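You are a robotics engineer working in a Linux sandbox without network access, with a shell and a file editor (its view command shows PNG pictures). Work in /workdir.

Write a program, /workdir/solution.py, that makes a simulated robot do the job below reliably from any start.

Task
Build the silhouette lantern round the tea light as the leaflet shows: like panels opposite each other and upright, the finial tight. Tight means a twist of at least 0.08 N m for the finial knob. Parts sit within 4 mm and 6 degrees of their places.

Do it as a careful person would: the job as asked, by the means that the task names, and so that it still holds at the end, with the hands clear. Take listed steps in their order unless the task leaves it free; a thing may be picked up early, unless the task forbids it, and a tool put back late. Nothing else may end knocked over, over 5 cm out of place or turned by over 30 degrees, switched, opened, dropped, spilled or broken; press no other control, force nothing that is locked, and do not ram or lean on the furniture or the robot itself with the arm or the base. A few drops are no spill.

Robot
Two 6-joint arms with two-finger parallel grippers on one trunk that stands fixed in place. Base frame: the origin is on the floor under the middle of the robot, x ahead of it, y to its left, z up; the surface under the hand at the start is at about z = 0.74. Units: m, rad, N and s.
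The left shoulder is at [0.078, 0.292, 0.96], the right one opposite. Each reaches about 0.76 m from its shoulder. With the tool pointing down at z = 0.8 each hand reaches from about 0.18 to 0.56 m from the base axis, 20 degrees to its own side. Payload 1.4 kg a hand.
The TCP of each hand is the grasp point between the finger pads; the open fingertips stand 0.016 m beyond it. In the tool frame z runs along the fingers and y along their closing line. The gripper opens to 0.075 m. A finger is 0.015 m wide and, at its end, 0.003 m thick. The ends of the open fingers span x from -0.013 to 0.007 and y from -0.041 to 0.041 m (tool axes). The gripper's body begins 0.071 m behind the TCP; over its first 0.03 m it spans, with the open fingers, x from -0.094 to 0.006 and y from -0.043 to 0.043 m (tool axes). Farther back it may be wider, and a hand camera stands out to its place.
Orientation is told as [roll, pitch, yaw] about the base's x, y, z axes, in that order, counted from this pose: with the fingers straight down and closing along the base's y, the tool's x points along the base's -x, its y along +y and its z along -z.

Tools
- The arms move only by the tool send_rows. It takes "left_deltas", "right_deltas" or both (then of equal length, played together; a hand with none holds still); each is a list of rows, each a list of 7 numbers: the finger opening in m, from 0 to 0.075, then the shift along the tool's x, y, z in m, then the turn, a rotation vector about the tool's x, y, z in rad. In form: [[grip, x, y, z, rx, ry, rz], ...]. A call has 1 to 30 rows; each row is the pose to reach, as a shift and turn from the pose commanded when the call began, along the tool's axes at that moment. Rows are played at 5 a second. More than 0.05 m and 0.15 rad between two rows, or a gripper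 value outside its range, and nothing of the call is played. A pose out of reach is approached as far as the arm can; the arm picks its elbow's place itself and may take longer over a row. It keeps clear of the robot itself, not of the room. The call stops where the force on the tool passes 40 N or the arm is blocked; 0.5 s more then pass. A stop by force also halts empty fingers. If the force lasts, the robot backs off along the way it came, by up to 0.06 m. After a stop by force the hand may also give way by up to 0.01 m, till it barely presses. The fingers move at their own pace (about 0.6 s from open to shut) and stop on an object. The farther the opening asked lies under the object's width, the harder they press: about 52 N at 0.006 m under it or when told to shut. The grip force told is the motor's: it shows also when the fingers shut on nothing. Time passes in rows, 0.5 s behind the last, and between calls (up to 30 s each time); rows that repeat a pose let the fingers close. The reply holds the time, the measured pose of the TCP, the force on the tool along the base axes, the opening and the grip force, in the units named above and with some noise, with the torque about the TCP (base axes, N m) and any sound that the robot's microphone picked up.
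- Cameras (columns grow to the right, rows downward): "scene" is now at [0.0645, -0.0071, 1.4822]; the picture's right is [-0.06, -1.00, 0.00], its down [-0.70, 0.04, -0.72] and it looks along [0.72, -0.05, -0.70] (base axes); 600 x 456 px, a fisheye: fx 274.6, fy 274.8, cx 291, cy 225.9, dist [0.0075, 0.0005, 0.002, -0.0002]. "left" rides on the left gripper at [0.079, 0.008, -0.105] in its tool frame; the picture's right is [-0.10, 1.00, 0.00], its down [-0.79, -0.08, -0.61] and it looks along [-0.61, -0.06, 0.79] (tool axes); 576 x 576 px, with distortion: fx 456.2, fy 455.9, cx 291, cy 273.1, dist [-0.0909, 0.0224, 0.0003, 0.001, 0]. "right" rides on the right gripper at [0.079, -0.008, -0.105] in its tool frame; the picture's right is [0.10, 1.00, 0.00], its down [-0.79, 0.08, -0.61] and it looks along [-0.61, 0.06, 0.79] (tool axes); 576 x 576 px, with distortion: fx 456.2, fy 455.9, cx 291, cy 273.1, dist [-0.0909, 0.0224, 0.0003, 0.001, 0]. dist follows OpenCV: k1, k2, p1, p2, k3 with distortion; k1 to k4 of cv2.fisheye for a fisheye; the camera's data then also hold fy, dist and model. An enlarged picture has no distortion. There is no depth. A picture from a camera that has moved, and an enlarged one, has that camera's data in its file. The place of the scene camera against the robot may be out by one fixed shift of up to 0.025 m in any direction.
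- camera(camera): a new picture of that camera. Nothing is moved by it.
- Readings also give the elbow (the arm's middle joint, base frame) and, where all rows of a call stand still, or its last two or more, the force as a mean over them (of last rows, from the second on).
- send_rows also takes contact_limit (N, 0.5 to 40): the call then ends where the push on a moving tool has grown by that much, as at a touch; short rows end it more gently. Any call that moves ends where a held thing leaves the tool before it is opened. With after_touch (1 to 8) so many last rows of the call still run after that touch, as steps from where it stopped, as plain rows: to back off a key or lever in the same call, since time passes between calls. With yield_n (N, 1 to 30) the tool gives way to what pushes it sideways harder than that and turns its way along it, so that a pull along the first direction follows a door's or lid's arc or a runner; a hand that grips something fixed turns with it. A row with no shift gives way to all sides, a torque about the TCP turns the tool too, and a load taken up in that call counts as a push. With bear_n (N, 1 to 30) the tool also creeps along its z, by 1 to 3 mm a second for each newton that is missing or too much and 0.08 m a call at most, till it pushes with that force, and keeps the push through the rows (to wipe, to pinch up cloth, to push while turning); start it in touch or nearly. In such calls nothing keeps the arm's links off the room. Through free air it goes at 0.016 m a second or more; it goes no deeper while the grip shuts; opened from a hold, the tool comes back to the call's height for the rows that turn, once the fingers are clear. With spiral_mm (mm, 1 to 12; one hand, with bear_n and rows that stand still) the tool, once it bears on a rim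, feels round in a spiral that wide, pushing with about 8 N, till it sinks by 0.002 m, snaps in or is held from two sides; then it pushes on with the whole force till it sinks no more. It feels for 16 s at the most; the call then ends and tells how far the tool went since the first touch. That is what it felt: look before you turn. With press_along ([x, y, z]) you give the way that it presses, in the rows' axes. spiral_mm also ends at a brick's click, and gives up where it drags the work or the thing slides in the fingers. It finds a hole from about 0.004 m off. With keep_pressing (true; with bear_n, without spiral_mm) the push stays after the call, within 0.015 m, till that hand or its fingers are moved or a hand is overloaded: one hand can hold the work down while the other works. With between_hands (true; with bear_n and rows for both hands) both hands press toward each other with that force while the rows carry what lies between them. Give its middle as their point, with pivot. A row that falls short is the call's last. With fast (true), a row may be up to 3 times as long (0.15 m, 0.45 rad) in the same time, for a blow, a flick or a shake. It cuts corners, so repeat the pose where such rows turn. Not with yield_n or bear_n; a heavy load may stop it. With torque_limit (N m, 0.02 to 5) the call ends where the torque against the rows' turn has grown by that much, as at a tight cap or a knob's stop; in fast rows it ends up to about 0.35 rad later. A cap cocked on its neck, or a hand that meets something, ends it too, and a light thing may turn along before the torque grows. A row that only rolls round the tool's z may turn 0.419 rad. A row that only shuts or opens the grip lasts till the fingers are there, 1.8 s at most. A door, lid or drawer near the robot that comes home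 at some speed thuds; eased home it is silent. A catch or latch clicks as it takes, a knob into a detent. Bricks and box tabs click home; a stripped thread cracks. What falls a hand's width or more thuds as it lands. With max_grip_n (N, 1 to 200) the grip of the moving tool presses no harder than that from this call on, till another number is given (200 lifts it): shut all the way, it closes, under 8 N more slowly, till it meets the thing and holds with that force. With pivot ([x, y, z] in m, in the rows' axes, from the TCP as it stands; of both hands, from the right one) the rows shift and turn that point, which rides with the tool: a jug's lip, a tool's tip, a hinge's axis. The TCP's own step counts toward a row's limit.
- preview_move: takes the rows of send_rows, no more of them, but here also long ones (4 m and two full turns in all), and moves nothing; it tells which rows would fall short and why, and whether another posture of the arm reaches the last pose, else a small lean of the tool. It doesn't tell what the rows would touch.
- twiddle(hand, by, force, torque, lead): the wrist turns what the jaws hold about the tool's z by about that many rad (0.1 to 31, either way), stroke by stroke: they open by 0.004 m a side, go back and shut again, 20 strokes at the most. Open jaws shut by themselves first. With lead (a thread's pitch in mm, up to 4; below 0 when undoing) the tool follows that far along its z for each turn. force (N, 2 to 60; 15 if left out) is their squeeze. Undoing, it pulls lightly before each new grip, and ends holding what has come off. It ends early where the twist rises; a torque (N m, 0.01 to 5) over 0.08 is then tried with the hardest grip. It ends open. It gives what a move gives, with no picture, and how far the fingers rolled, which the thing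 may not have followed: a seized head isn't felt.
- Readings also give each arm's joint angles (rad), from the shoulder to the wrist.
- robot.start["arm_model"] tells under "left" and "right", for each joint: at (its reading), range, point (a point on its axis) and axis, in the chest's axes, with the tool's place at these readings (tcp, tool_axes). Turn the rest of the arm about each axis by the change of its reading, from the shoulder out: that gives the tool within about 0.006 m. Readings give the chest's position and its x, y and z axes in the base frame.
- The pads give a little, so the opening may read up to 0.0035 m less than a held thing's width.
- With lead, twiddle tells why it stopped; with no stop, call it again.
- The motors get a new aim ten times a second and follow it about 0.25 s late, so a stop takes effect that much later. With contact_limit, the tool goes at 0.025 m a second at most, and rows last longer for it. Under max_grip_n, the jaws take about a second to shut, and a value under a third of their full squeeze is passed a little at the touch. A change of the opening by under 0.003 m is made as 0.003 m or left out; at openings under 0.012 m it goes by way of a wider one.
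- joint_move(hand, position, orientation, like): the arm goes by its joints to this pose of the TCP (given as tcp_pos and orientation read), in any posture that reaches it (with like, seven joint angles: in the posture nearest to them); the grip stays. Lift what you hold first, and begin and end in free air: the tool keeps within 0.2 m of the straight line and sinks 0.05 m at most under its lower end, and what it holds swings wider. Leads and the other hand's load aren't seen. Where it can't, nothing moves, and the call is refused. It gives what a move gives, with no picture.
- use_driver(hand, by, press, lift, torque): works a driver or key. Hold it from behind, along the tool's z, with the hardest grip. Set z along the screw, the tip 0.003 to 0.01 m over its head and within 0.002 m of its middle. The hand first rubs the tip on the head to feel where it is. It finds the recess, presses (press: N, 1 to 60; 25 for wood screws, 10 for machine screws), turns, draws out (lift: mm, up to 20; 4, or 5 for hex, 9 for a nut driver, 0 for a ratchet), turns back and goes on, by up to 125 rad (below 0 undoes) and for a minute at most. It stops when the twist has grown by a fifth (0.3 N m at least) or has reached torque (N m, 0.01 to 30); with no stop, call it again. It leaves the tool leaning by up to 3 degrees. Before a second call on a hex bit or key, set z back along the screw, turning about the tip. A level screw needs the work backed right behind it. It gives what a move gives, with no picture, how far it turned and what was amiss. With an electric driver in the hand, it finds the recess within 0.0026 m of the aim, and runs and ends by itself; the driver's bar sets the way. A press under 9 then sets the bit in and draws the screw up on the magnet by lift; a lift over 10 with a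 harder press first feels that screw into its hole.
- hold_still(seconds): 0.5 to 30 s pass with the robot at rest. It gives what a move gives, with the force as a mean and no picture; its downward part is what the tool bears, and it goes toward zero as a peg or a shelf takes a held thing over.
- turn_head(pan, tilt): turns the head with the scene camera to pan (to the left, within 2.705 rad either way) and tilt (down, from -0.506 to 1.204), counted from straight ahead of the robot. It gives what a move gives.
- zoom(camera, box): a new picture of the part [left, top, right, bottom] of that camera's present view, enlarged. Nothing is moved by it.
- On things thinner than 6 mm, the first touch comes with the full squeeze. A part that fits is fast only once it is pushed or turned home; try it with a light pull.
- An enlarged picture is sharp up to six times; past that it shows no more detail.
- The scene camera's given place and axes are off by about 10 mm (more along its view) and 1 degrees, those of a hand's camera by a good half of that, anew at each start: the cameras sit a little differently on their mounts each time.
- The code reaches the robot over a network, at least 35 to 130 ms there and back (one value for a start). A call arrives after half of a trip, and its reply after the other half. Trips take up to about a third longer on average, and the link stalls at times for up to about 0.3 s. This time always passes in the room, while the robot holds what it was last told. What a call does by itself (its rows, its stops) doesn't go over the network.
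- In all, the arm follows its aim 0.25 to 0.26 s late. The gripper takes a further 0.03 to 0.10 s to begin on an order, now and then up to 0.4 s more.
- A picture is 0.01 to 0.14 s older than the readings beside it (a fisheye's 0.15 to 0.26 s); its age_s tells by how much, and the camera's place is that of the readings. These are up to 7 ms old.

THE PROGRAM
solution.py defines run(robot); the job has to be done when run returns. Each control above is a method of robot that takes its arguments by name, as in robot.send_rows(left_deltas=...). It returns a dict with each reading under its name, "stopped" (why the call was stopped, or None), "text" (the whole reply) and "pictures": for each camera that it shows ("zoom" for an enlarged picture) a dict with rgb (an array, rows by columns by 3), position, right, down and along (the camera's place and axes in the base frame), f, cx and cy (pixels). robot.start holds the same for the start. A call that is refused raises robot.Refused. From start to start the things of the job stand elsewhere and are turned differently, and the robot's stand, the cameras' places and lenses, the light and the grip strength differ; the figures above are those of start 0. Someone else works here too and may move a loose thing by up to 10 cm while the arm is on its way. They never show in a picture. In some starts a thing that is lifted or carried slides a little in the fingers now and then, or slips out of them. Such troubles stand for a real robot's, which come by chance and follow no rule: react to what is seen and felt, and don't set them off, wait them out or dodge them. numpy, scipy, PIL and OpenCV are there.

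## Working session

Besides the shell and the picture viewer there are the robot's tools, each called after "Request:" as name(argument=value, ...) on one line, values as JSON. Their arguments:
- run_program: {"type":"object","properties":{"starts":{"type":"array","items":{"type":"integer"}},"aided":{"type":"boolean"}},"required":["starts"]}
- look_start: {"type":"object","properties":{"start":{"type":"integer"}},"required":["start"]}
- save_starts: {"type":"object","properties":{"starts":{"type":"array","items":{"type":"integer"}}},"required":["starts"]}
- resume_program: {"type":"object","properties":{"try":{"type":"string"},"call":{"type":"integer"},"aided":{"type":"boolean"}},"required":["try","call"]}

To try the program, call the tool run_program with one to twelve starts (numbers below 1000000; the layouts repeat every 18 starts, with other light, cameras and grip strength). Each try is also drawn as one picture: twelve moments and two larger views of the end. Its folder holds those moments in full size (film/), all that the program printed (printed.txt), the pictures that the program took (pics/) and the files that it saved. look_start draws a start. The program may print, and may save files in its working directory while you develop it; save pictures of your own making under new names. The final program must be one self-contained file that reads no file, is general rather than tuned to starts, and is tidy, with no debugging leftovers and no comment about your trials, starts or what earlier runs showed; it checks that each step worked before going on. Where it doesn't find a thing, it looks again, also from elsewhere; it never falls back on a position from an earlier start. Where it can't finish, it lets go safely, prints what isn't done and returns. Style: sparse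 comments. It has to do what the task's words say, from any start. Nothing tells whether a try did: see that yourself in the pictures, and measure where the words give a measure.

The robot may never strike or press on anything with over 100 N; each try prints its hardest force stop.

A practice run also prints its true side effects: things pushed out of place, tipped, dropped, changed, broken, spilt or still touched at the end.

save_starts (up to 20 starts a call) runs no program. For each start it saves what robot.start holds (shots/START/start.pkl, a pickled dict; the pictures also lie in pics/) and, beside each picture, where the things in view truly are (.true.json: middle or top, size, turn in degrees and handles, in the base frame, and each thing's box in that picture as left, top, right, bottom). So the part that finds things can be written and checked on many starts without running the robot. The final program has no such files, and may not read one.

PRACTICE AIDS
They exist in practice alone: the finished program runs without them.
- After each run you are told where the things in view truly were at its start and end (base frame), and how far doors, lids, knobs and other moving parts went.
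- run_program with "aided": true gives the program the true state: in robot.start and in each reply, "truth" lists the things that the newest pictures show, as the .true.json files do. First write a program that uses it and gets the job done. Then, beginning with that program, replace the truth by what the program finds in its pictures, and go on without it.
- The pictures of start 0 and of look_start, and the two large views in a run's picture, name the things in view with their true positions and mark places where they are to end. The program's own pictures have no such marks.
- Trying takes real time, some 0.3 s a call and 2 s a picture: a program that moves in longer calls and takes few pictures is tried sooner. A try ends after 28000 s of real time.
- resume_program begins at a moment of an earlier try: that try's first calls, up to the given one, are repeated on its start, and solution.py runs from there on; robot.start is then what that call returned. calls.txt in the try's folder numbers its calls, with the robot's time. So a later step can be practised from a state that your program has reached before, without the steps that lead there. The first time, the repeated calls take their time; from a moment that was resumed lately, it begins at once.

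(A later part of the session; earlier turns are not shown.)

```bash
cd /workdir && ls && wc -l src/*.py
```

```text
__pycache__
bak
build.sh
dev
mont.py
pics
runs
shots
solution.py
src
start0
    99 src/a_geom.py
    74 src/b_shape.py
   238 src/c_vision.py
   121 src/d_models.py
   256 src/e_arm.py
   139 src/f_room.py
   141 src/g_parts.py
   277 src/h_bench.py
   252 src/h_survey.py
   180 src/h_tumble.py
   164 src/i_carry.py
   346 src/i_fit.py
    71 src/j_run.py
  2358 total
```

```bash
cd /workdir && cat src/a_geom.py src/b_shape.py src/c_vision.py
```

```text
from contextlib import suppress
from functools import cached_property, lru_cache
from itertools import product

import numpy as np
from PIL import Image, ImageDraw
from scipy import ndimage as ndi
from scipy.optimize import least_squares
from scipy.sparse.csgraph import dijkstra
from scipy.spatial import ConvexHull
from scipy.spatial.transform import Rotation

MM = 0.001
DEG = np.pi / 180
EX, EY, EZ = np.eye(3)
DOWN = np.diag([-1.0, 1.0, -1.0])


class Failed(Exception):
    pass


# ---------------------------------------------------------------- geometry

def unit(v):
    return v / np.linalg.norm(v, axis=-1, keepdims=True)


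def turn(w):
    a = np.sqrt(w[0] ** 2 + w[1] ** 2 + w[2] ** 2)
    if a < 1e-12:
        return np.eye(3)
    k = np.array([[0, -w[2], w[1]], [w[2], 0, -w[0]], [-w[1], w[0], 0]]) / a
    return np.eye(3) + np.sin(a) * k + (1 - np.cos(a)) * k @ k


def turn_of(R):
    return Rotation.from_matrix(R[:3, :3]).as_rotvec()


def pose(p=(0, 0, 0), R=None):
    T = np.eye(4)
    T[:3, 3] = p
    if R is not None:
        T[:3, :3] = R
    return T


def twist(x):
    return pose(x[:3], turn(x[3:6]))


def twist_of(T):
    return np.r_[T[:3, 3], turn_of(T)]


def inv(T):
    return pose(-T[:3, :3].T @ T[:3, 3], T[:3, :3].T)


def apply(T, P):
    return np.asarray(P, float) @ T[:3, :3].T + T[:3, 3]


def gap(A, B):
    """Shift and turn from pose A to pose B, in the outer frame."""
    return np.r_[B[:3, 3] - A[:3, 3], turn_of(B[:3, :3] @ A[:3, :3].T)]


def nudged(T, d):
    d = np.r_[d, np.zeros(6 - len(d))]
    return pose(T[:3, 3] + d[:3], turn(d[3:]) @ T[:3, :3])


def swung(T, point, w):
    """Pose T turned by the rotation vector w about a point of the outer frame."""
    return pose(point, turn(w)) @ pose(-np.asarray(point)) @ T


def between(A, B, n):
    return [nudged(A, gap(A, B) * k / n) for k in range(1, n + 1)]


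def jacobian(fn, x, step=1e-6):
    y = fn(x)
    return y, np.stack([(fn(x + step * e) - y) / step for e in np.eye(len(x))], -1)


def wrap(a, period=2 * np.pi):
    return (a + period / 2) % period - period / 2


def level_axes(T):
    return turn(np.arctan2(T[1, 0], T[0, 0]) * EZ)


def squared(T, like, turns):
    """Pose T, turned about its z by whole parts of a turn to come nearest to another."""
    return max((T @ pose(R=turn(2 * np.pi * k / turns * EZ)) for k in range(turns)), key=lambda P: P[:3, 0] @ like[:3, 0])


# ---------------------------------------------------------------- shapes

DARK = np.ones(3) / np.sqrt(3)
ANY = np.zeros(3)


def edge(a, b, face, out, behind=ANY, tint=ANY, step=3 * MM):
    """Samples of an edge: point, tangent, face normal, way off the face, a normal that has to
    look away from the camera, and the colour change met on leaving the face."""
    a, b = np.asarray(a, float), np.asarray(b, float)
    n = max(1, round(np.linalg.norm(b - a) / step))
    points = a + (b - a) * (0.05 + 0.9 * (np.arange(n)[:, None] + 0.5) / n)
    return np.c_[points, np.tile(np.r_[unit(b - a), face, out, behind, tint], (n, 1))]


def outline(points, tint=ANY, folds=None, step=3 * MM):
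    """The edges of a convex piece: its silhouette and, if a tint is given for them, its sharp folds."""
    hull = ConvexHull(points)
    normals, found = hull.equations[:, :3], []
    for i, corners in enumerate(hull.simplices):
        for k, j in enumerate(hull.neighbors[i]):
            cos = normals[i] @ normals[j]
            if cos < 0.9999:
                a, b = hull.points[np.delete(corners, k)]
                out = unit(normals[j] - cos * normals[i])
                found.append(edge(a, b, normals[i], out, normals[j], tint, step))
                if folds is not None and cos < 0.9 and tuple(normals[i, ::-1]) > tuple(normals[j, ::-1]):
                    found.append(edge(a, b, normals[i], out, -normals[j], folds, step))
    return np.vstack(found)


def square(centre, half, inward, tint, step):
    sign = -1 if inward else 1
    return np.vstack([edge(centre + half * (d - e), centre + half * (d + e), EZ, sign * d, ANY, tint, step)
                      for d, e in ((EX, EY), (EY, EX), (-EX, EY), (-EY, EX))])


def box(xs, ys, zs):
    return np.array([[x, y, z] for x in xs for y in ys for z in zs]) * MM


def lathe(profile, n=36):
    a = np.arange(n) * 2 * np.pi / n
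    return np.vstack([np.c_[r * np.cos(a), r * np.sin(a), np.full(n, z)] for r, z in profile]) * MM


class Shape:
    """Convex pieces, which hide and obstruct, and the edges that are looked for in pictures."""

    def __init__(self, pieces, edges=(), black=False):
        self.pieces, self.black = pieces, black
        self.planes = [np.unique(ConvexHull(p).equations.round(7), axis=0) for p in pieces]
        self.edges = np.vstack(edges) if len(edges) else np.zeros((0, 18))


class Frame:
    """A pose, in the world or on a parent; with a spread it is free to be fitted."""

    def __init__(self, T, spread=None, parent=None, shape=None):
        self.T, self.parent, self.shape = T, parent, shape
        self.spread = None if spread is None else np.asarray(spread, float) * MM
        self.support = 0.0

    def world(self):
        return self.T if self.parent is None else self.parent.world() @ self.T

    def chain(self):
        return [self] + (self.parent.chain() if self.parent else [])


def corners_of(body):
    return apply(body.world(), np.vstack(body.shape.pieces))


# ---------------------------------------------------------------- model fitting in pictures

class View:
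    def __init__(self, picture, eye=None):
        self.rgb, self.f = picture["rgb"], picture["f"]
        self.centre = np.array([picture["cx"], picture["cy"]])
        self.size = np.array(self.rgb.shape[1::-1])
        self.eye = eye or Frame(told_pose(picture))
        self.tone = np.sqrt(self.rgb.astype(np.float32) + 4)
        self.soft = ndi.gaussian_filter(self.tone, (0.9, 0.9, 0))
        self.grain = float(np.median(np.abs(self.soft[:, 2:] - self.soft[:, :-2])))
        self.slopes = {}

    def pixels(self, world):
        P = apply(inv(self.eye.world()), world)
        return P[..., :2] / np.maximum(P[..., 2:], 1e-3) * self.f + self.centre

    def rays(self, uv):
        uv = (np.asarray(uv, float) - self.centre) / self.f
        return unit(np.concatenate([uv, np.ones_like(uv[..., :1])], -1)) @ self.eye.world()[:3, :3].T

    def holds(self, uv, margin=5):
        return ((uv > margin) & (uv < self.size - 1 - margin)).all(-1)

    def colours(self, uv):
        at = [uv[..., 1], uv[..., 0]]
        return np.stack([ndi.map_coordinates(self.soft[..., k], at, order=1, mode="nearest") for k in range(3)], -1)

    def slope(self, blur):
        if blur not in self.slopes:
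            smooth = ndi.gaussian_filter(self.tone, (blur, blur, 0))
            self.slopes[blur] = np.stack(np.gradient(smooth, axis=(1, 0)), -1) * 2.5 * blur
        return self.slopes[blur]


def told_pose(picture):
    u, _, vt = np.linalg.svd(np.array([picture["right"], picture["down"], picture["along"]]).T)
    return pose(picture["position"], u @ vt)


def ray_hits(origin, points, body, swell):
    """For rays from origin (0) through points (1): where each first enters the body, else inf."""
    back = inv(body.world())
    start = apply(back, origin)
    ways = apply(back, points) - start
    first = np.full(len(points), np.inf)
    for planes in body.shape.planes:
        height = planes[:, :3] @ start + planes[:, 3] - swell
        if (height < 0).all():
            continue
        rate = ways @ planes[:, :3].T
        t = -height / np.where(np.abs(rate) < 1e-12, 1e-12, rate)
        enter = np.where(rate < 0, t, 0).max(1)
        leave = np.where(rate >= 0, t, np.inf).min(1)
        first = np.where(enter < leave, np.minimum(first, enter), first)
    return first


def visible_edges(view, body, others):
    T, origin = body.world(), view.eye.world()[:3, 3]
    E = body.shape.edges
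    towards = unit(apply(inv(T), origin) - E[:, :3])
    E = E[((E[:, 6:9] * towards).sum(1) > 0) & ((E[:, 12:15] * towards).sum(1) <= 0)]
    E = E[view.holds(view.pixels(apply(T, E[:, :3])))]
    points = apply(T, E[:, :3])
    keep = ray_hits(origin, points, body, -0.15 * MM) > 0.999
    for other in others:
        if other is not body:
            hit = ray_hits(origin, points, other, 0)
            keep &= np.isinf(hit) if body.shape.black and other.shape.black else hit > 0.997
    return E[keep]


def projected(view, T, E):
    points = apply(T, E[:, :3])
    uv = view.pixels(points)
    along = unit(view.pixels(points + 1e-5 * E[:, 3:6] @ T[:3, :3].T) - uv)
    normal = np.c_[-along[:, 1], along[:, 0]]
    outward = view.pixels(points + 1e-5 * E[:, 9:12] @ T[:3, :3].T) - uv
    return uv, normal * np.where((normal * outward).sum(1) < 0, -1, 1)[:, None]


def contrast(change, tint):
    return np.where(tint.any(-1), (change * tint).sum(-1), np.linalg.norm(change, axis=-1))


def edge_score(view, uv, normal, tint, blur):
    """How well edges with these normals show at uv (any leading axes), from 0 to 1."""
    at = np.clip(np.rint(uv).astype(int), 0, view.size - 1)
    slope = view.slope(blur)[at[..., 1], at[..., 0]]
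    across = contrast((slope * normal[..., None, :]).sum(-1), tint)
    along = np.linalg.norm(slope[..., 0] * normal[..., 1:] - slope[..., 1] * normal[..., :1], axis=-1)
    across = np.maximum(across - along, 0)
    return across / (across + 0.8) * view.holds(uv, 0)


def best_shift(view, uv, normal, tint, reach):
    shift, pick = np.zeros(2), slice(None, None, 1 + len(uv) // 160)
    while reach > 2:
        step = max(1, int(np.ceil(reach / 18)))
        line = np.arange(-np.ceil(reach / step), np.ceil(reach / step) + 1) * step
        grid = np.stack(np.meshgrid(line, line), -1).reshape(-1, 2)
        score = edge_score(view, uv[pick] + shift + grid[:, None], normal[pick], tint[pick], 1 + (step > 1) + (step > 3))
        shift = shift + grid[np.argmax(score.mean(1) * (1 - 0.15 * (grid ** 2).sum(1) / reach ** 2))]
        reach = 1.5 * step
    return shift


def placed_edge_score(view, P, along, out, tint, blur):
    """The same for samples of edges that are given in the camera's axes."""
    xy = P[..., :2] / np.maximum(P[..., 2:], 1e-3)
    normal = unit(along[..., :2] - xy * along[..., 2:])[..., ::-1] * [-1, 1]
    normal *= np.sign((normal * (out[..., :2] - xy * out[..., 2:])).sum(-1, keepdims=True))
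    return edge_score(view, xy * view.f + view.centre, normal, tint, blur)


def pose_scores(view, E, poses, blur):
    """The mean score of a body's visible edges at each of many like poses."""
    E, scores = E[::1 + len(E) // 150], []
    for T in np.array_split(inv(view.eye.world()) @ poses, 1 + len(poses) // 1500):
        P, along, out = (E[:, k:k + 3] @ T[:, :3, :3].transpose(0, 2, 1) for k in (0, 3, 9))
        scores.append(placed_edge_score(view, P + T[:, None, :3, 3], along, out, E[:, 15:], blur).mean(1))
    return np.concatenate(scores)


def outline_scores(view, E, poses, blur):
    """The mean score of those edges that face the camera, at each of many poses that may be quite unlike."""
    T = inv(view.eye.world()) @ poses
    origins = np.linalg.inv(T)[:, :3, 3]
    face, behind = (origins @ N.T - (E[:, :3] * N).sum(1) for N in (E[:, 6:9], E[:, 12:15]))
    i, k = np.nonzero((face > 0) & (behind <= 0))
    P, along, out = (np.einsum("nij,nj->ni", T[i, :3, :3], E[k, c:c + 3]) for c in (0, 3, 9))
    scores = placed_edge_score(view, P + T[i, :3, 3], along, out, E[k, 15:], blur)
    return np.bincount(i, scores, len(T)) / (np.bincount(i, minlength=len(T)) + 8)


def grid(*lines):
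    """Poses for all combinations of shifts along x, y, z and turns about them."""
    x = np.stack(np.meshgrid(*lines, indexing="ij"), -1).reshape(-1, 6)
    poses = np.tile(np.eye(4), (len(x), 1, 1))
    poses[:, :3, 3], poses[:, :3, :3] = x[:, :3], Rotation.from_rotvec(x[:, 3:]).as_matrix()
    return poses


def span(reach, step):
    return np.arange(-round(reach / step), round(reach / step) + 1) * step


def seek(views, body, bodies, poses, soft=0.6):
    """The one of these poses in the world at which the body's edges show best, and its score."""
    total, count = np.zeros(len(poses)), 1e-9
    for view in views:
        E = visible_edges(view, body, bodies)
        if len(E) > 8:
            scale = view.f / np.linalg.norm(body.world()[:3, 3] - view.eye.world()[:3, 3])
            total += len(E) * pose_scores(view, E, poses, int(np.clip(soft * MM * scale + 0.5, 1, 3)))
            count += len(E)
    return poses[total.argmax()], total.max() / count


def find_edges(view, uv, normal, tint, reach):
    s = np.arange(-np.ceil(reach) - 1.5, np.ceil(reach) + 1.6, 0.5)
    along = np.c_[-normal[:, 1], normal[:, 0]][:, None]
    line = uv[:, None] + s[:, None] * normal[:, None]
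    profile = sum(view.colours(line + k * along) for k in (-2.2, 0, 2.2)) / 3
    rise, s = contrast(profile[:, 4:] - profile[:, :-4], tint[:, None]), s[2:-2]
    a, b, c = rise[:, :-2], rise[:, 1:-1], rise[:, 2:]
    merit = np.where((b >= a) & (b >= c), b * np.exp(-0.5 * (s[1:-1] / reach) ** 2), -1)
    rows, i = np.arange(len(uv)), merit.argmax(1)
    a, b, c = a[rows, i], b[rows, i], c[rows, i]
    offset = s[1:-1][i] + 0.25 * (a - c) / np.minimum(a - 2 * b + c, -1e-6)
    floor = 0.06 + 3 * view.grain
    weight = np.clip(b / floor - 1, 0, 1) * (merit[rows, i] > 0)
    return uv + np.clip(offset, s[0], s[-1])[:, None] * normal, weight


def fit(views, bodies, reach, pairs, stages=(1.0, 0.7, 0.45, 0.3, 0.3)):
    """Moves the free frames of the views and bodies till the bodies' edges lie on those of the
    pictures. reach (m) is how far a body may appear from where it is expected. Each body's
    support becomes the share of its visible edges that was found."""
    free = []
    for frame in [f for start in [v.eye for v in views] + bodies for f in start.chain()]:
        if frame.spread is not None and frame not in free:
            free.append(frame)
    priors = [f.T for f in free]
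    matches = []
    for stage, width in enumerate(stages):
        matches = []
        for view, body in pairs:
            E = visible_edges(view, body, bodies)
            if len(E) < 4:
                continue
            T = body.world()
            scale = view.f / np.linalg.norm(apply(T, E[:, :3].mean(0)) - view.eye.world()[:3, 3])
            uv, normal = projected(view, T, E)
            if stage < 2:
                uv = uv + best_shift(view, uv, normal, E[:, 15:], reach * scale / (1 + 3 * stage))
            leash = max(1.5, width * (1.2 * MM + 0.15 * reach * (stage < 2)) * scale + 0.6)
            found, weight = find_edges(view, uv, normal, E[:, 15:], leash)
            matches.append((view, body, E, found, normal, weight, leash, 0.4 + 0.12 * MM * scale))
        for _ in range(4):
            adjust(free, priors, matches)
    for body in bodies:
        body.shares = {}
    for view, body, E, found, normal, weight, _, noise in matches:
        miss = ((view.pixels(apply(body.world(), E[:, :3])) - found) * normal).sum(1)
        body.shares[view] = (((np.abs(miss) < 1.5 * noise) & (weight > 0.3)).sum(), len(E))
    for body in bodies:
        hits, total = np.sum([(0, 4), *body.shares.values()], 0)
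        body.support = hits / total
    return matches


def adjust(free, priors, matches):
    if not free:
        return
    spread = np.concatenate([f.spread for f in free])
    H = np.diag(spread ** -2)
    g = np.concatenate([twist_of(inv(T) @ f.T) for T, f in zip(priors, free)]) / spread ** 2
    for view, body, E, found, normal, weight, leash, noise in matches:
        points, eye = apply(body.world(), E[:, :3]), view.eye.world()
        P = apply(inv(eye), points)
        miss = ((P[:, :2] / P[:, 2:] * view.f + view.centre - found) * normal).sum(1)
        pull = np.c_[normal, -(normal * P[:, :2]).sum(1) / P[:, 2]] * view.f / P[:, 2:] @ eye[:3, :3].T
        J = np.zeros((len(E), len(spread)))
        for sign, start in ((1, body), (-1, view.eye)):
            for frame in start.chain():
                if frame in free:
                    F, k = frame.world(), 6 * free.index(frame)
                    J[:, k:k + 6] += sign * np.c_[pull @ F[:3, :3], np.cross(points - F[:3, 3], pull) @ F[:3, :3]]
        w = weight / (1 + (miss / (0.3 * leash)) ** 2) / noise ** 2
        H += J.T @ (J * w[:, None])
        g += J.T @ (w * miss)
    step = -np.linalg.solve(H, g)
    for k, frame in enumerate(free):
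        frame.T = frame.T @ twist(step[6 * k:6 * k + 6])
```

```bash
cd /workdir && cat src/d_models.py src/e_arm.py
```

```text
# ---------------------------------------------------------------- the kit and the gripper (mm)

PAPER = unit(np.array([0.2, 0.3, 0.9]))
SOCKET = 36 * MM
BASE_HEIGHT = 26 * MM
TABLE_TOP, BOARD_TOP, BOARD_HALF = 0.74, 0.749, np.array([0.15, 0.33])
CORNERS = [np.array([a, b, 0]) * SOCKET for a, b in ((1, -1), (1, 1), (-1, -1), (-1, 1))]


def base_shape():
    a = np.arange(40) * np.pi / 20
    ring = [edge(r * MM * (d - 0.05 * e) + 6.2 * MM * EZ, r * MM * (d + 0.05 * e) + 6.2 * MM * EZ, EZ, s * d, s * d)
            for d, e in zip(np.c_[np.cos(a), np.sin(a), 0 * a], np.c_[-np.sin(a), np.cos(a), 0 * a])
            for r, s in ((22.6, 1), (20.4, -1))]
    holes = [square(c, 6.25 * MM, True, -DARK, 2.2 * MM) for c in CORNERS]
    sides = outline(box((-54, 54), (-54, 54), (-18, -1)), ANY, ANY)
    edges = [square(ANY, 54 * MM, False, ANY, 4 * MM), sides[np.abs(sides[:, 5]) > 0.5], *holes, *ring]
    return Shape([box((-54, 54), (-54, 54), (-26, 0))], edges)


def post_shape():
    """Origin at the middle of its foot."""
    tenon, shaft = box((-5.7, 5.7), (-5.7, 5.7), (0, 20)), box((-5.85, 5.85), (-5.85, 5.85), (20, 108))
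    E, F = outline(tenon, DARK, step=0.8 * MM), outline(shaft, DARK, step=2.5 * MM)
    edges = [E[E[:, 2] < 0.1 * MM], E[np.abs(E[:, 5]) > 0.5][::3], F[np.abs(F[:, 5]) > 0.5]]
    crown = np.array([[5.9, -5.9], [5.9, -1.7], [3.2, -1.7], [3.2, 1.7], [5.9, 1.7], [5.9, 5.9]])
    for k in range(4):
        line = np.c_[crown, np.full(6, 108)] * MM @ turn(k * 90 * DEG * EZ)
        edges += [edge(a, b, EZ, unit(np.cross(b - a, EZ)), step=1.4 * MM) for a, b in zip(line, line[1:])]
    return Shape([tenon, shaft], edges, black=True)


def panel_shape():
    """Origin at the middle of its lower edge, x along that edge."""
    plate = box((-32.5, 32.5), (-1.2, 1.2), (0, 86))
    edges = [outline(plate, folds=ANY)]
    for side in (1, -1):
        window = box((-26.5, 26.5), (1.2 * side,), (6, 80))[[0, 1, 3, 2, 0]]
        for a, b in zip(window, window[1:]):
            inward = unit(window[:4].mean(0) - (a + b) / 2)
            edges.append(edge(a, b, side * EY, inward, inward, PAPER))
    return Shape([plate], edges)


def turned_shape(profiles):
    edges = []
    for profile in profiles:
        wide = max(profile)[0] > 5
        E = outline(lathe(profile, 36 if wide else 16), ANY, ANY, 2.5 * MM)
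        crowded = wide & (np.hypot(E[:, 0], E[:, 1]) < 4 * MM) & (np.arctan2(E[:, 1], E[:, 0]) % (40 * DEG) > 10 * DEG)
        edges.append(E[~crowded])
    return Shape([lathe(p, 12) for p in profiles], edges)


def roof_shape():
    skirt = box((-46, 46), (-46, 46), (0, 7))
    hat = np.vstack([box((-48, 48), (-48, 48), (7, 9)), box((-14, 14), (-14, 14), (30,))])
    knob = turned_shape([[(13.9, 30), (13.9, 49)], [(2.9, 49), (2.9, 54), (2, 55)]])
    edges = np.vstack([outline(skirt, step=4 * MM), outline(hat, ANY, ANY, 4 * MM), knob.edges])
    hidden = np.isclose(edges[:, 2, None], np.array([30, 49]) * MM).any(1) & (edges[:, 8] < -0.5)
    return Shape([skirt, hat] + knob.pieces, [edges[~hidden]])


def finger_shape(opening):
    edges = []
    for side in (1, -1):
        tip, kink, shoulder, nail, heel, back = (
            np.array([[4.5, 2.2, 14.9], [6.6, 6.3, -14.6], [7, 19.5, -46], [4.5, -0.6, 14.9], [-8.2, -0.6, 14.7],
                      [-34.6, 0.3, -18.9]]) * MM + opening / 2 * EY) * [1, side, 1]
        out = side * EY
        edges += [edge(tip, kink, EX, out, ANY, DARK), edge(kink, shoulder, EX, out, ANY, DARK),
                  edge(nail, tip, EX, EZ, ANY, DARK, 1.4 * MM), edge(nail, heel, -out, EZ, ANY, DARK),
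                  edge(heel, back, -out, -EX, ANY, DARK)]
    return Shape([], edges)


@lru_cache(None)
def gripper_shape(opening):
    y = opening / 2 - 0.6
    pieces = [box((-94, 7), (-47, 47), (-101, -71)), box((-84, -14), (-30, 30), (-205, -101)),
              box((-14, 80), (-12, 12), (-135, -123)), box((79, 111), (-22, 22), (-145, -112))]
    for side in (1, -1):
        levels = [box(xs, (side * y, side * (y + t)), zs) for xs, t, zs in (
            ((-10, 6), 4, (16,)), ((-34, 7), 8, (-14.6,)), ((-62, 8), 20, (-42,)), ((-94, 8), 28, (-54, -72)))]
        pieces += [np.vstack(pair) for pair in zip(levels, levels[1:])]
    return Shape(pieces, black=True)


BASE, POST, PANEL, ROOF = base_shape(), post_shape(), panel_shape(), roof_shape()
LIGHT = turned_shape([[(18, 0), (19, 1), (19, 18)], [(1.9, 18), (3.6, 23.5), (0.6, 35)]])
FINIAL = turned_shape([[(11, 0), (11, 8)], [(11, 8.2), (13, 12.3), (13, 21.3), (8.1, 28.3), (2.7, 31)]])
RACK = Shape([box((-15, 15), (-88, 88), (0, 24))])
HOLDER = Shape([box((-25, 25), (-8, 8), (0, 14))])
BOARD = Shape([box((-400, 400), (-700, 700), (-50, 0))])
LEAFLET = Shape([box((0, 100), (-220, 220), (0, 275))])
TRUNK = Shape([box((-200, 135), (-380, 380), (0, 855)), box((-200, 45), (-150, 150), (855, 1600))])
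HOLES = Shape([box((-6.5, 6.5), (-6.5, 6.5), (-1, -0.1)) + c for c in CORNERS], black=True)

# Colours that tell where to look for a thing: the colour, points of the thing, and the share of them that is enough.
LOOKS = {
    BASE: [("grey", box((-50, -25, 25, 50), (-50, -25, 25, 50), (0,)), 1)],
    POST: [("black", box((-2.5, 2.5), (-2.5, 2.5), range(45, 108, 10)), 1),
           ("lit", box((0,), (-16, 16), (50, 70, 90)), 0.7), ("lit", box((-3, 3), (-3, 3), (122, 128)), 0.7)],
    PANEL: [("warm", np.r_[box((-29.5, 29.5), (0,), range(23, 84, 12)), box(range(-20, 21, 10), (0,), (83,))], 1),
            ("white", box(range(-22, 23, 11), (0,), range(28, 78, 12)), 0.3)],
    ROOF: [("copper", box((-44, -22, 22, 44), (-44, -22, 22, 44), (9,)), 1)],
    LIGHT: [("white", lathe([(15, 4), (15, 16)], 10), 1)],
    FINIAL: [("brass", lathe([(8, 4), (10, 12), (10, 20)], 8), 0.85)],
}
FALLEN = {
    POST: ("black", box((-2.5, 2.5), (-2.5, 2.5), np.linspace(2, 106, 13)), 1),
    PANEL: ("white", box((-23, -12, 12, 23), (0,), np.linspace(10, 76, 8)), 0.5),
    ROOF: ("rosy", np.r_[box((-44, 0, 44), (-44, 0, 44), (3,)), box((-25, 25), (-25, 25), (18,)), lathe([(11, 34), (11, 46)], 6)], 1),
    LIGHT: LOOKS[LIGHT][0],
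    FINIAL: ("brass", lathe([(9, 2), (11, 12), (11, 21), (4, 28)], 8), 0.9),
}
# The right half of each panel's figure.
FIGURES = {"fir": [(0, 72), (13, 50), (7, 50), (18, 31), (11, 31), (23, 12), (0, 12)],
           "butterfly": [(0, 48), (11, 62), (26, 65), (26, 56), (17, 46), (8, 41), (17, 34), (22, 26), (18, 18), (9, 17), (0, 34)]}


# ---------------------------------------------------------------- arms

JOINTS = [0, 1, 3, 4, 5, 6]
OPEN = 0.075
LEVER = np.array([1, 1, 1, 0.15, 0.15, 0.15])
STIFFNESS = np.array([80, 80, 80, 10, 10, 10])


def upright(yaw, lean):
    """Tool axes with the closing line level, the camera behind and the fingers leaning ahead."""
    return turn(yaw * EZ) @ turn(-lean * EY) @ DOWN


def framing(lens, eye, points, margin):
    """The square part of a camera's picture that holds these points."""
    P = apply(inv(eye), points)
    xy = P[:, :2] / np.maximum(P[:, 2:], 0.01)
    r = np.maximum(np.linalg.norm(xy, axis=1, keepdims=True), 1e-9)
    if lens["model"] == "fisheye":
        xy = xy * np.arctan(r) / r
    else:
        xy = xy * (1 + lens["dist"][0] * np.minimum(r, 1) ** 2 + lens["dist"][1] * np.minimum(r, 1) ** 4)
    size = np.array(lens["rgb"].shape[1::-1])
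    uv = np.clip(xy * lens["f"] + [lens["cx"], lens["cy"]], 0, size)
    side = np.ptp(uv, axis=0).max() + 2 * margin * lens["f"] / max(P[:, 2].mean(), 0.05)
    side = np.clip(side, 70, size.min())
    corner = np.clip((uv.min(0) + uv.max(0) - side) / 2, 0, size - side)
    return [float(c) for c in (*corner, *(corner + side))]


class Arm:
    def __init__(self, robot, name):
        self.robot, self.name, self.side = robot, name, 1 if name == "left" else -1
        model, chest = robot.start["arm_model"][name], np.array(robot.start["chest position"])
        self.zero = np.array(model["at"])[JOINTS]
        self.points = np.array(model["point"])[JOINTS] + chest
        self.axes = unit(np.array(model["axis"])[JOINTS])
        self.low, self.high = np.array(model["range"])[JOINTS].T
        u, _, vt = np.linalg.svd(np.array(model["tool_axes"]).T)
        self.rest = pose(np.array(model["tcp"]) + chest, u @ vt)
        self.errors, self.sightings, self.patch = np.zeros(15), [], np.eye(4)
        self.hand, self.load, self.girth, self.errand = Frame(np.eye(4)), None, 0.0, []
        self.lash, self.bearing, self.idle_twists = 0.0, 0.0, []
        self.note(robot.start)
        self.lens = robot.start["pictures"][name]
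        self.eye = Frame(inv(self.told) @ told_pose(self.lens), parent=self.hand)
        self.command, self.aim, self.grip = self.told, self.q, OPEN
        self.sag = np.array([0, -4, -3, 0, 0, 0]) * MM
        self.drag = np.array([9, 23, 15, 14, 11, 12]) * MM
        self.wide = self.joints(pose([0.17, self.side * 0.58, 1.0], upright(self.side, 0)))
        self.home = self.joints(pose([0.265, self.side * 0.44, 1.0], upright(0, 0)))

    def links(self, q):
        T, axes, points = np.eye(4), [], []
        for axis, point, angle in zip(self.axes, self.points, q - self.zero):
            axes.append(T[:3, :3] @ axis)
            points.append(apply(T, point))
            R = turn(axis * angle)
            T = T @ pose(point - R @ point, R)
        return T @ self.rest, np.array(axes), np.array(points)

    def forward(self, q):
        return self.links(q)[0]

    def rates(self, q):
        T, axes, points = self.links(q)
        return T, np.r_[np.cross(axes, T[:3, 3] - points).T, axes.T]

    def inverse(self, goal, q):
        for _ in range(25):
            T, J = self.rates(q)
            miss = gap(T, goal)
            if np.abs(miss).max() < 2e-6:
                return q
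            q = q + np.clip(np.linalg.solve(J.T @ J + 1e-6 * np.eye(6), J.T @ miss), -0.4, 0.4)
        return None

    def modelled(self, q, errors):
        return pose(errors[6:9]) @ self.forward(q + errors[:6]) @ twist(errors[9:])

    def tool(self, q):
        """Where the tool truly is at these joint readings, as far as the camera has told."""
        return self.modelled(q, self.errors) @ self.patch

    def leeway(self, q):
        return min((q - self.low).min(), (self.high - q).min(), q[2] - 0.25)

    def joints(self, goal, near=None, margin=0.02):
        if near is None:
            bearing = np.arctan2(*(goal[:3, 3] - self.points[0])[1::-1])
            yaw = np.arctan2(-goal[0, 1], goal[1, 1])
            near = np.array([-self.side * bearing, 0.8, 1.1, 1.2, 1.57, self.side * wrap(yaw - bearing)])
        e = self.errors
        q = self.inverse(pose(-e[6:9]) @ goal @ inv(twist(e[9:]) @ self.patch), near + e[:6])
        return None if q is None or self.leeway(q - e[:6]) < margin else q - e[:6]

    def learn(self, lasting=True):
        """Takes in the hand's pose as a picture has just shown it."""
        if lasting:
            self.sightings = [s for s in self.sightings if np.abs(s[0] - self.q).max() > 0.06][-19:]
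            self.sightings.append((self.q, self.hand.T))
            spread = np.array([50] * 6 + [20] * 3 + [2.5] * 3 + [8] * 3) * MM

            def misses(errors):
                rows = [gap(self.modelled(q, errors), T) * LEVER / (0.8 * MM) for q, T in self.sightings]
                return np.concatenate(rows + [errors / spread])

            for _ in range(3 if len(self.sightings) < 8 else 1):
                miss, J = jacobian(misses, self.errors)
                w = (1 + (miss / 3) ** 2) ** -0.25
                self.errors = self.errors - np.linalg.lstsq(J * w[:, None], miss * w, rcond=None)[0]
        self.patch = inv(self.modelled(self.q, self.errors)) @ self.hand.T

    def note(self, reply):
        R = Rotation.from_euler("xyz", reply[self.name + "_orientation"]).as_matrix()
        self.told = pose(reply[self.name + "_tcp_pos"], R @ DOWN)
        read = np.array(reply[self.name + "_joint angles"])[JOINTS]
        q = self.inverse(self.told, read)
        self.motors = read if q is None else q
        self.bearing = np.clip(self.bearing, self.motors[0] - self.lash, self.motors[0] + self.lash)
        self.q = np.r_[self.bearing, self.motors[1:]]
        self.width = reply[self.name + "_gripper_width"]
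        self.hand.T, self.hand.shape = self.tool(self.q), gripper_shape(round(self.width / MM))
        self.reply = reply

    def jump(self, q):
        """Goes there by the joints, which also makes the commanded pose known."""
        T = self.forward(q)
        angles = Rotation.from_matrix(T[:3, :3] @ DOWN).as_euler("xyz")
        self.note(self.robot.joint_move(hand=self.name, position=T[:3, 3].tolist(), orientation=angles.tolist(),
                                        like=np.insert(q, 2, 0).tolist()))
        self.command, self.aim = T, q

    def play(self, aims, rest=1, **options):
        """Sends joint aims as rows; says whether all were played."""
        rows, last = [], self.aim
        for aim in aims:
            aim = np.clip(aim, self.low + 0.004, self.high - 0.004)
            step = gap(self.forward(last), self.forward(aim))
            n = int(max(np.linalg.norm(step[:3]) / 0.04, np.linalg.norm(step[3:]) / 0.13)) + 1
            rows += list(np.linspace(last, aim, n + 1)[1:])
            last = aim
        rows += [last] * rest
        for k in range(0, len(rows), 30):
            part = rows[k:k + 30]
            deltas = [[self.grip, *twist_of(inv(self.command) @ self.forward(q))] for q in part]
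            reply = self.robot.send_rows(**{self.name + "_deltas": deltas}, **options)
            self.note(reply)
            if self.load and self.width < max(self.girth - 6 * MM, 0.5 * MM):
                self.command, self.aim = self.told, self.motors
                raise Failed("the %s has slipped out of the fingers" % self.unload().name)
            if reply["stopped"] or "out of reach" in reply["text"]:
                self.command, self.aim = self.told, self.motors
                return False
            self.command, self.aim = self.forward(part[-1]), part[-1]
        return True

    def unload(self):
        part, self.load, self.errand = self.load, None, []
        part.T, part.parent, part.doubtful = part.world(), None, True
        return part

    def follow(self, path, loads=None):
        """Moves through joint positions, leading each joint by what its friction and its load take."""
        aims, last, way, lead = [], self.q, np.zeros(6), self.drag + self.lash * np.eye(6)[0]
        for k, q in enumerate(path):
            ahead = path[min(k + 3, len(path) - 1)] - last
            if way[0] * ahead[0] < -0.0012:
                self.bearing = last[0]
            way = np.where(np.abs(ahead) > 0.0012, np.sign(ahead), way)
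            aims.append(q + self.sag + way * lead + (0 if loads is None else loads[k] / STIFFNESS))
            last = q
        first, done = self.q, self.play(aims)
        if done and loads is None:
            miss = np.clip(last - self.q, -0.008, 0.008) * (np.abs(last - first) > 0.003)
            self.sag, self.drag = self.sag + 0.2 * miss, np.clip(self.drag + 0.12 * miss * way, 0.004, 0.04)
        return done

    def path(self, poses):
        qs = [self.q]
        for T in poses:
            qs.append(self.joints(T, qs[-1], 0.0))
            if qs[-1] is None:
                raise Failed("a pose is out of reach")
        return qs[1:]

    def slide(self, goal, step=8 * MM):
        n = int(np.abs(gap(self.hand.T, goal) * LEVER).max() / step) + 2
        return self.follow(self.path(between(self.hand.T, goal, n)))

    def press(self, poses, point, force, start=None):
        """Goes through the poses while a point of the hand pushes with a force that grows from start."""
        path = self.path(poses)
        forces = np.linspace(force if start is None else start, force, len(path) + 1)[1:]
        loads = []
        for q, F in zip(path, forces):
            T, J = self.rates(q)
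            loads.append(J.T @ np.r_[F, np.cross(T[:3, :3] @ point, F)])
        return self.follow(path, loads)

    def reach(self, goal, tolerance, point=ANY, tries=3):
        for _ in range(tries):
            if np.abs((apply(self.hand.T, point) - apply(goal, point)) * [1, 1, 0.7]).max() > tolerance:
                self.slide(goal)

    def rise(self, height):
        """Straight up, but leaning about the closing line where the arm can't get there otherwise."""
        for lean in (0, 0.08, -0.08, 0.16, -0.16, 0.3, -0.3, 0.5, -0.5):
            goal = nudged(self.hand.T, height * EZ) @ pose(R=turn(lean * EY))
            if self.joints(goal, self.q) is not None:
                break
        return self.slide(goal)

    def carry(self, pose_of_load):
        return self.slide(pose_of_load @ inv(self.load.T))

    def push(self, pose_of_load, rows, point, force, start=None):
        """Moves the load to a pose while a point of it pushes with a force."""
        goal = pose_of_load @ inv(self.load.T)
        swing = np.abs(self.path(between(self.hand.T, goal, rows))[-1] - self.q)[1:3].max()
        poses = between(self.hand.T, goal, max(rows, int(swing / 0.023)))
        return self.press(poses, apply(self.load.T, point), force, start)

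    def relax(self):
        self.play([self.motors + self.sag])

    def set_grip(self, opening, **options):
        self.grip = float(opening)
        self.play([], **options)

    def view(self, points, margin):
        corners = framing(self.lens, self.eye.world(), points, margin)
        return View(self.robot.zoom(camera=self.name, box=corners)["pictures"]["zoom"], self.eye)

    def calibrate(self):
        """Finds the camera's place on the gripper from the fingers' outlines."""
        shots = []
        for opening in (0.04, OPEN):
            self.set_grip(opening)
            self.play([], rest=3)
            picture = self.robot.zoom(camera=self.name, box=[40, 76, 540, 576])["pictures"]["zoom"]
            shots.append((picture, finger_shape(self.width)))
        best = None
        for depth in (0, -8 * MM, 8 * MM):
            eye = Frame(self.eye.T @ pose(depth * EZ), [4, 4, 8, 7, 7, 7])
            views = [View(picture, eye) for picture, _ in shots]
            fingers = [Frame(np.eye(4), shape=shape) for _, shape in shots]
            fit(views, fingers, 14 * MM, list(zip(views, fingers)))
            support = np.mean([f.support for f in fingers])
            if best is None or support > best[0]:
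                best = support, eye.T
        if best[0] > 0.6:
            self.eye.T = best[1]
        return best[0] > 0.6
```

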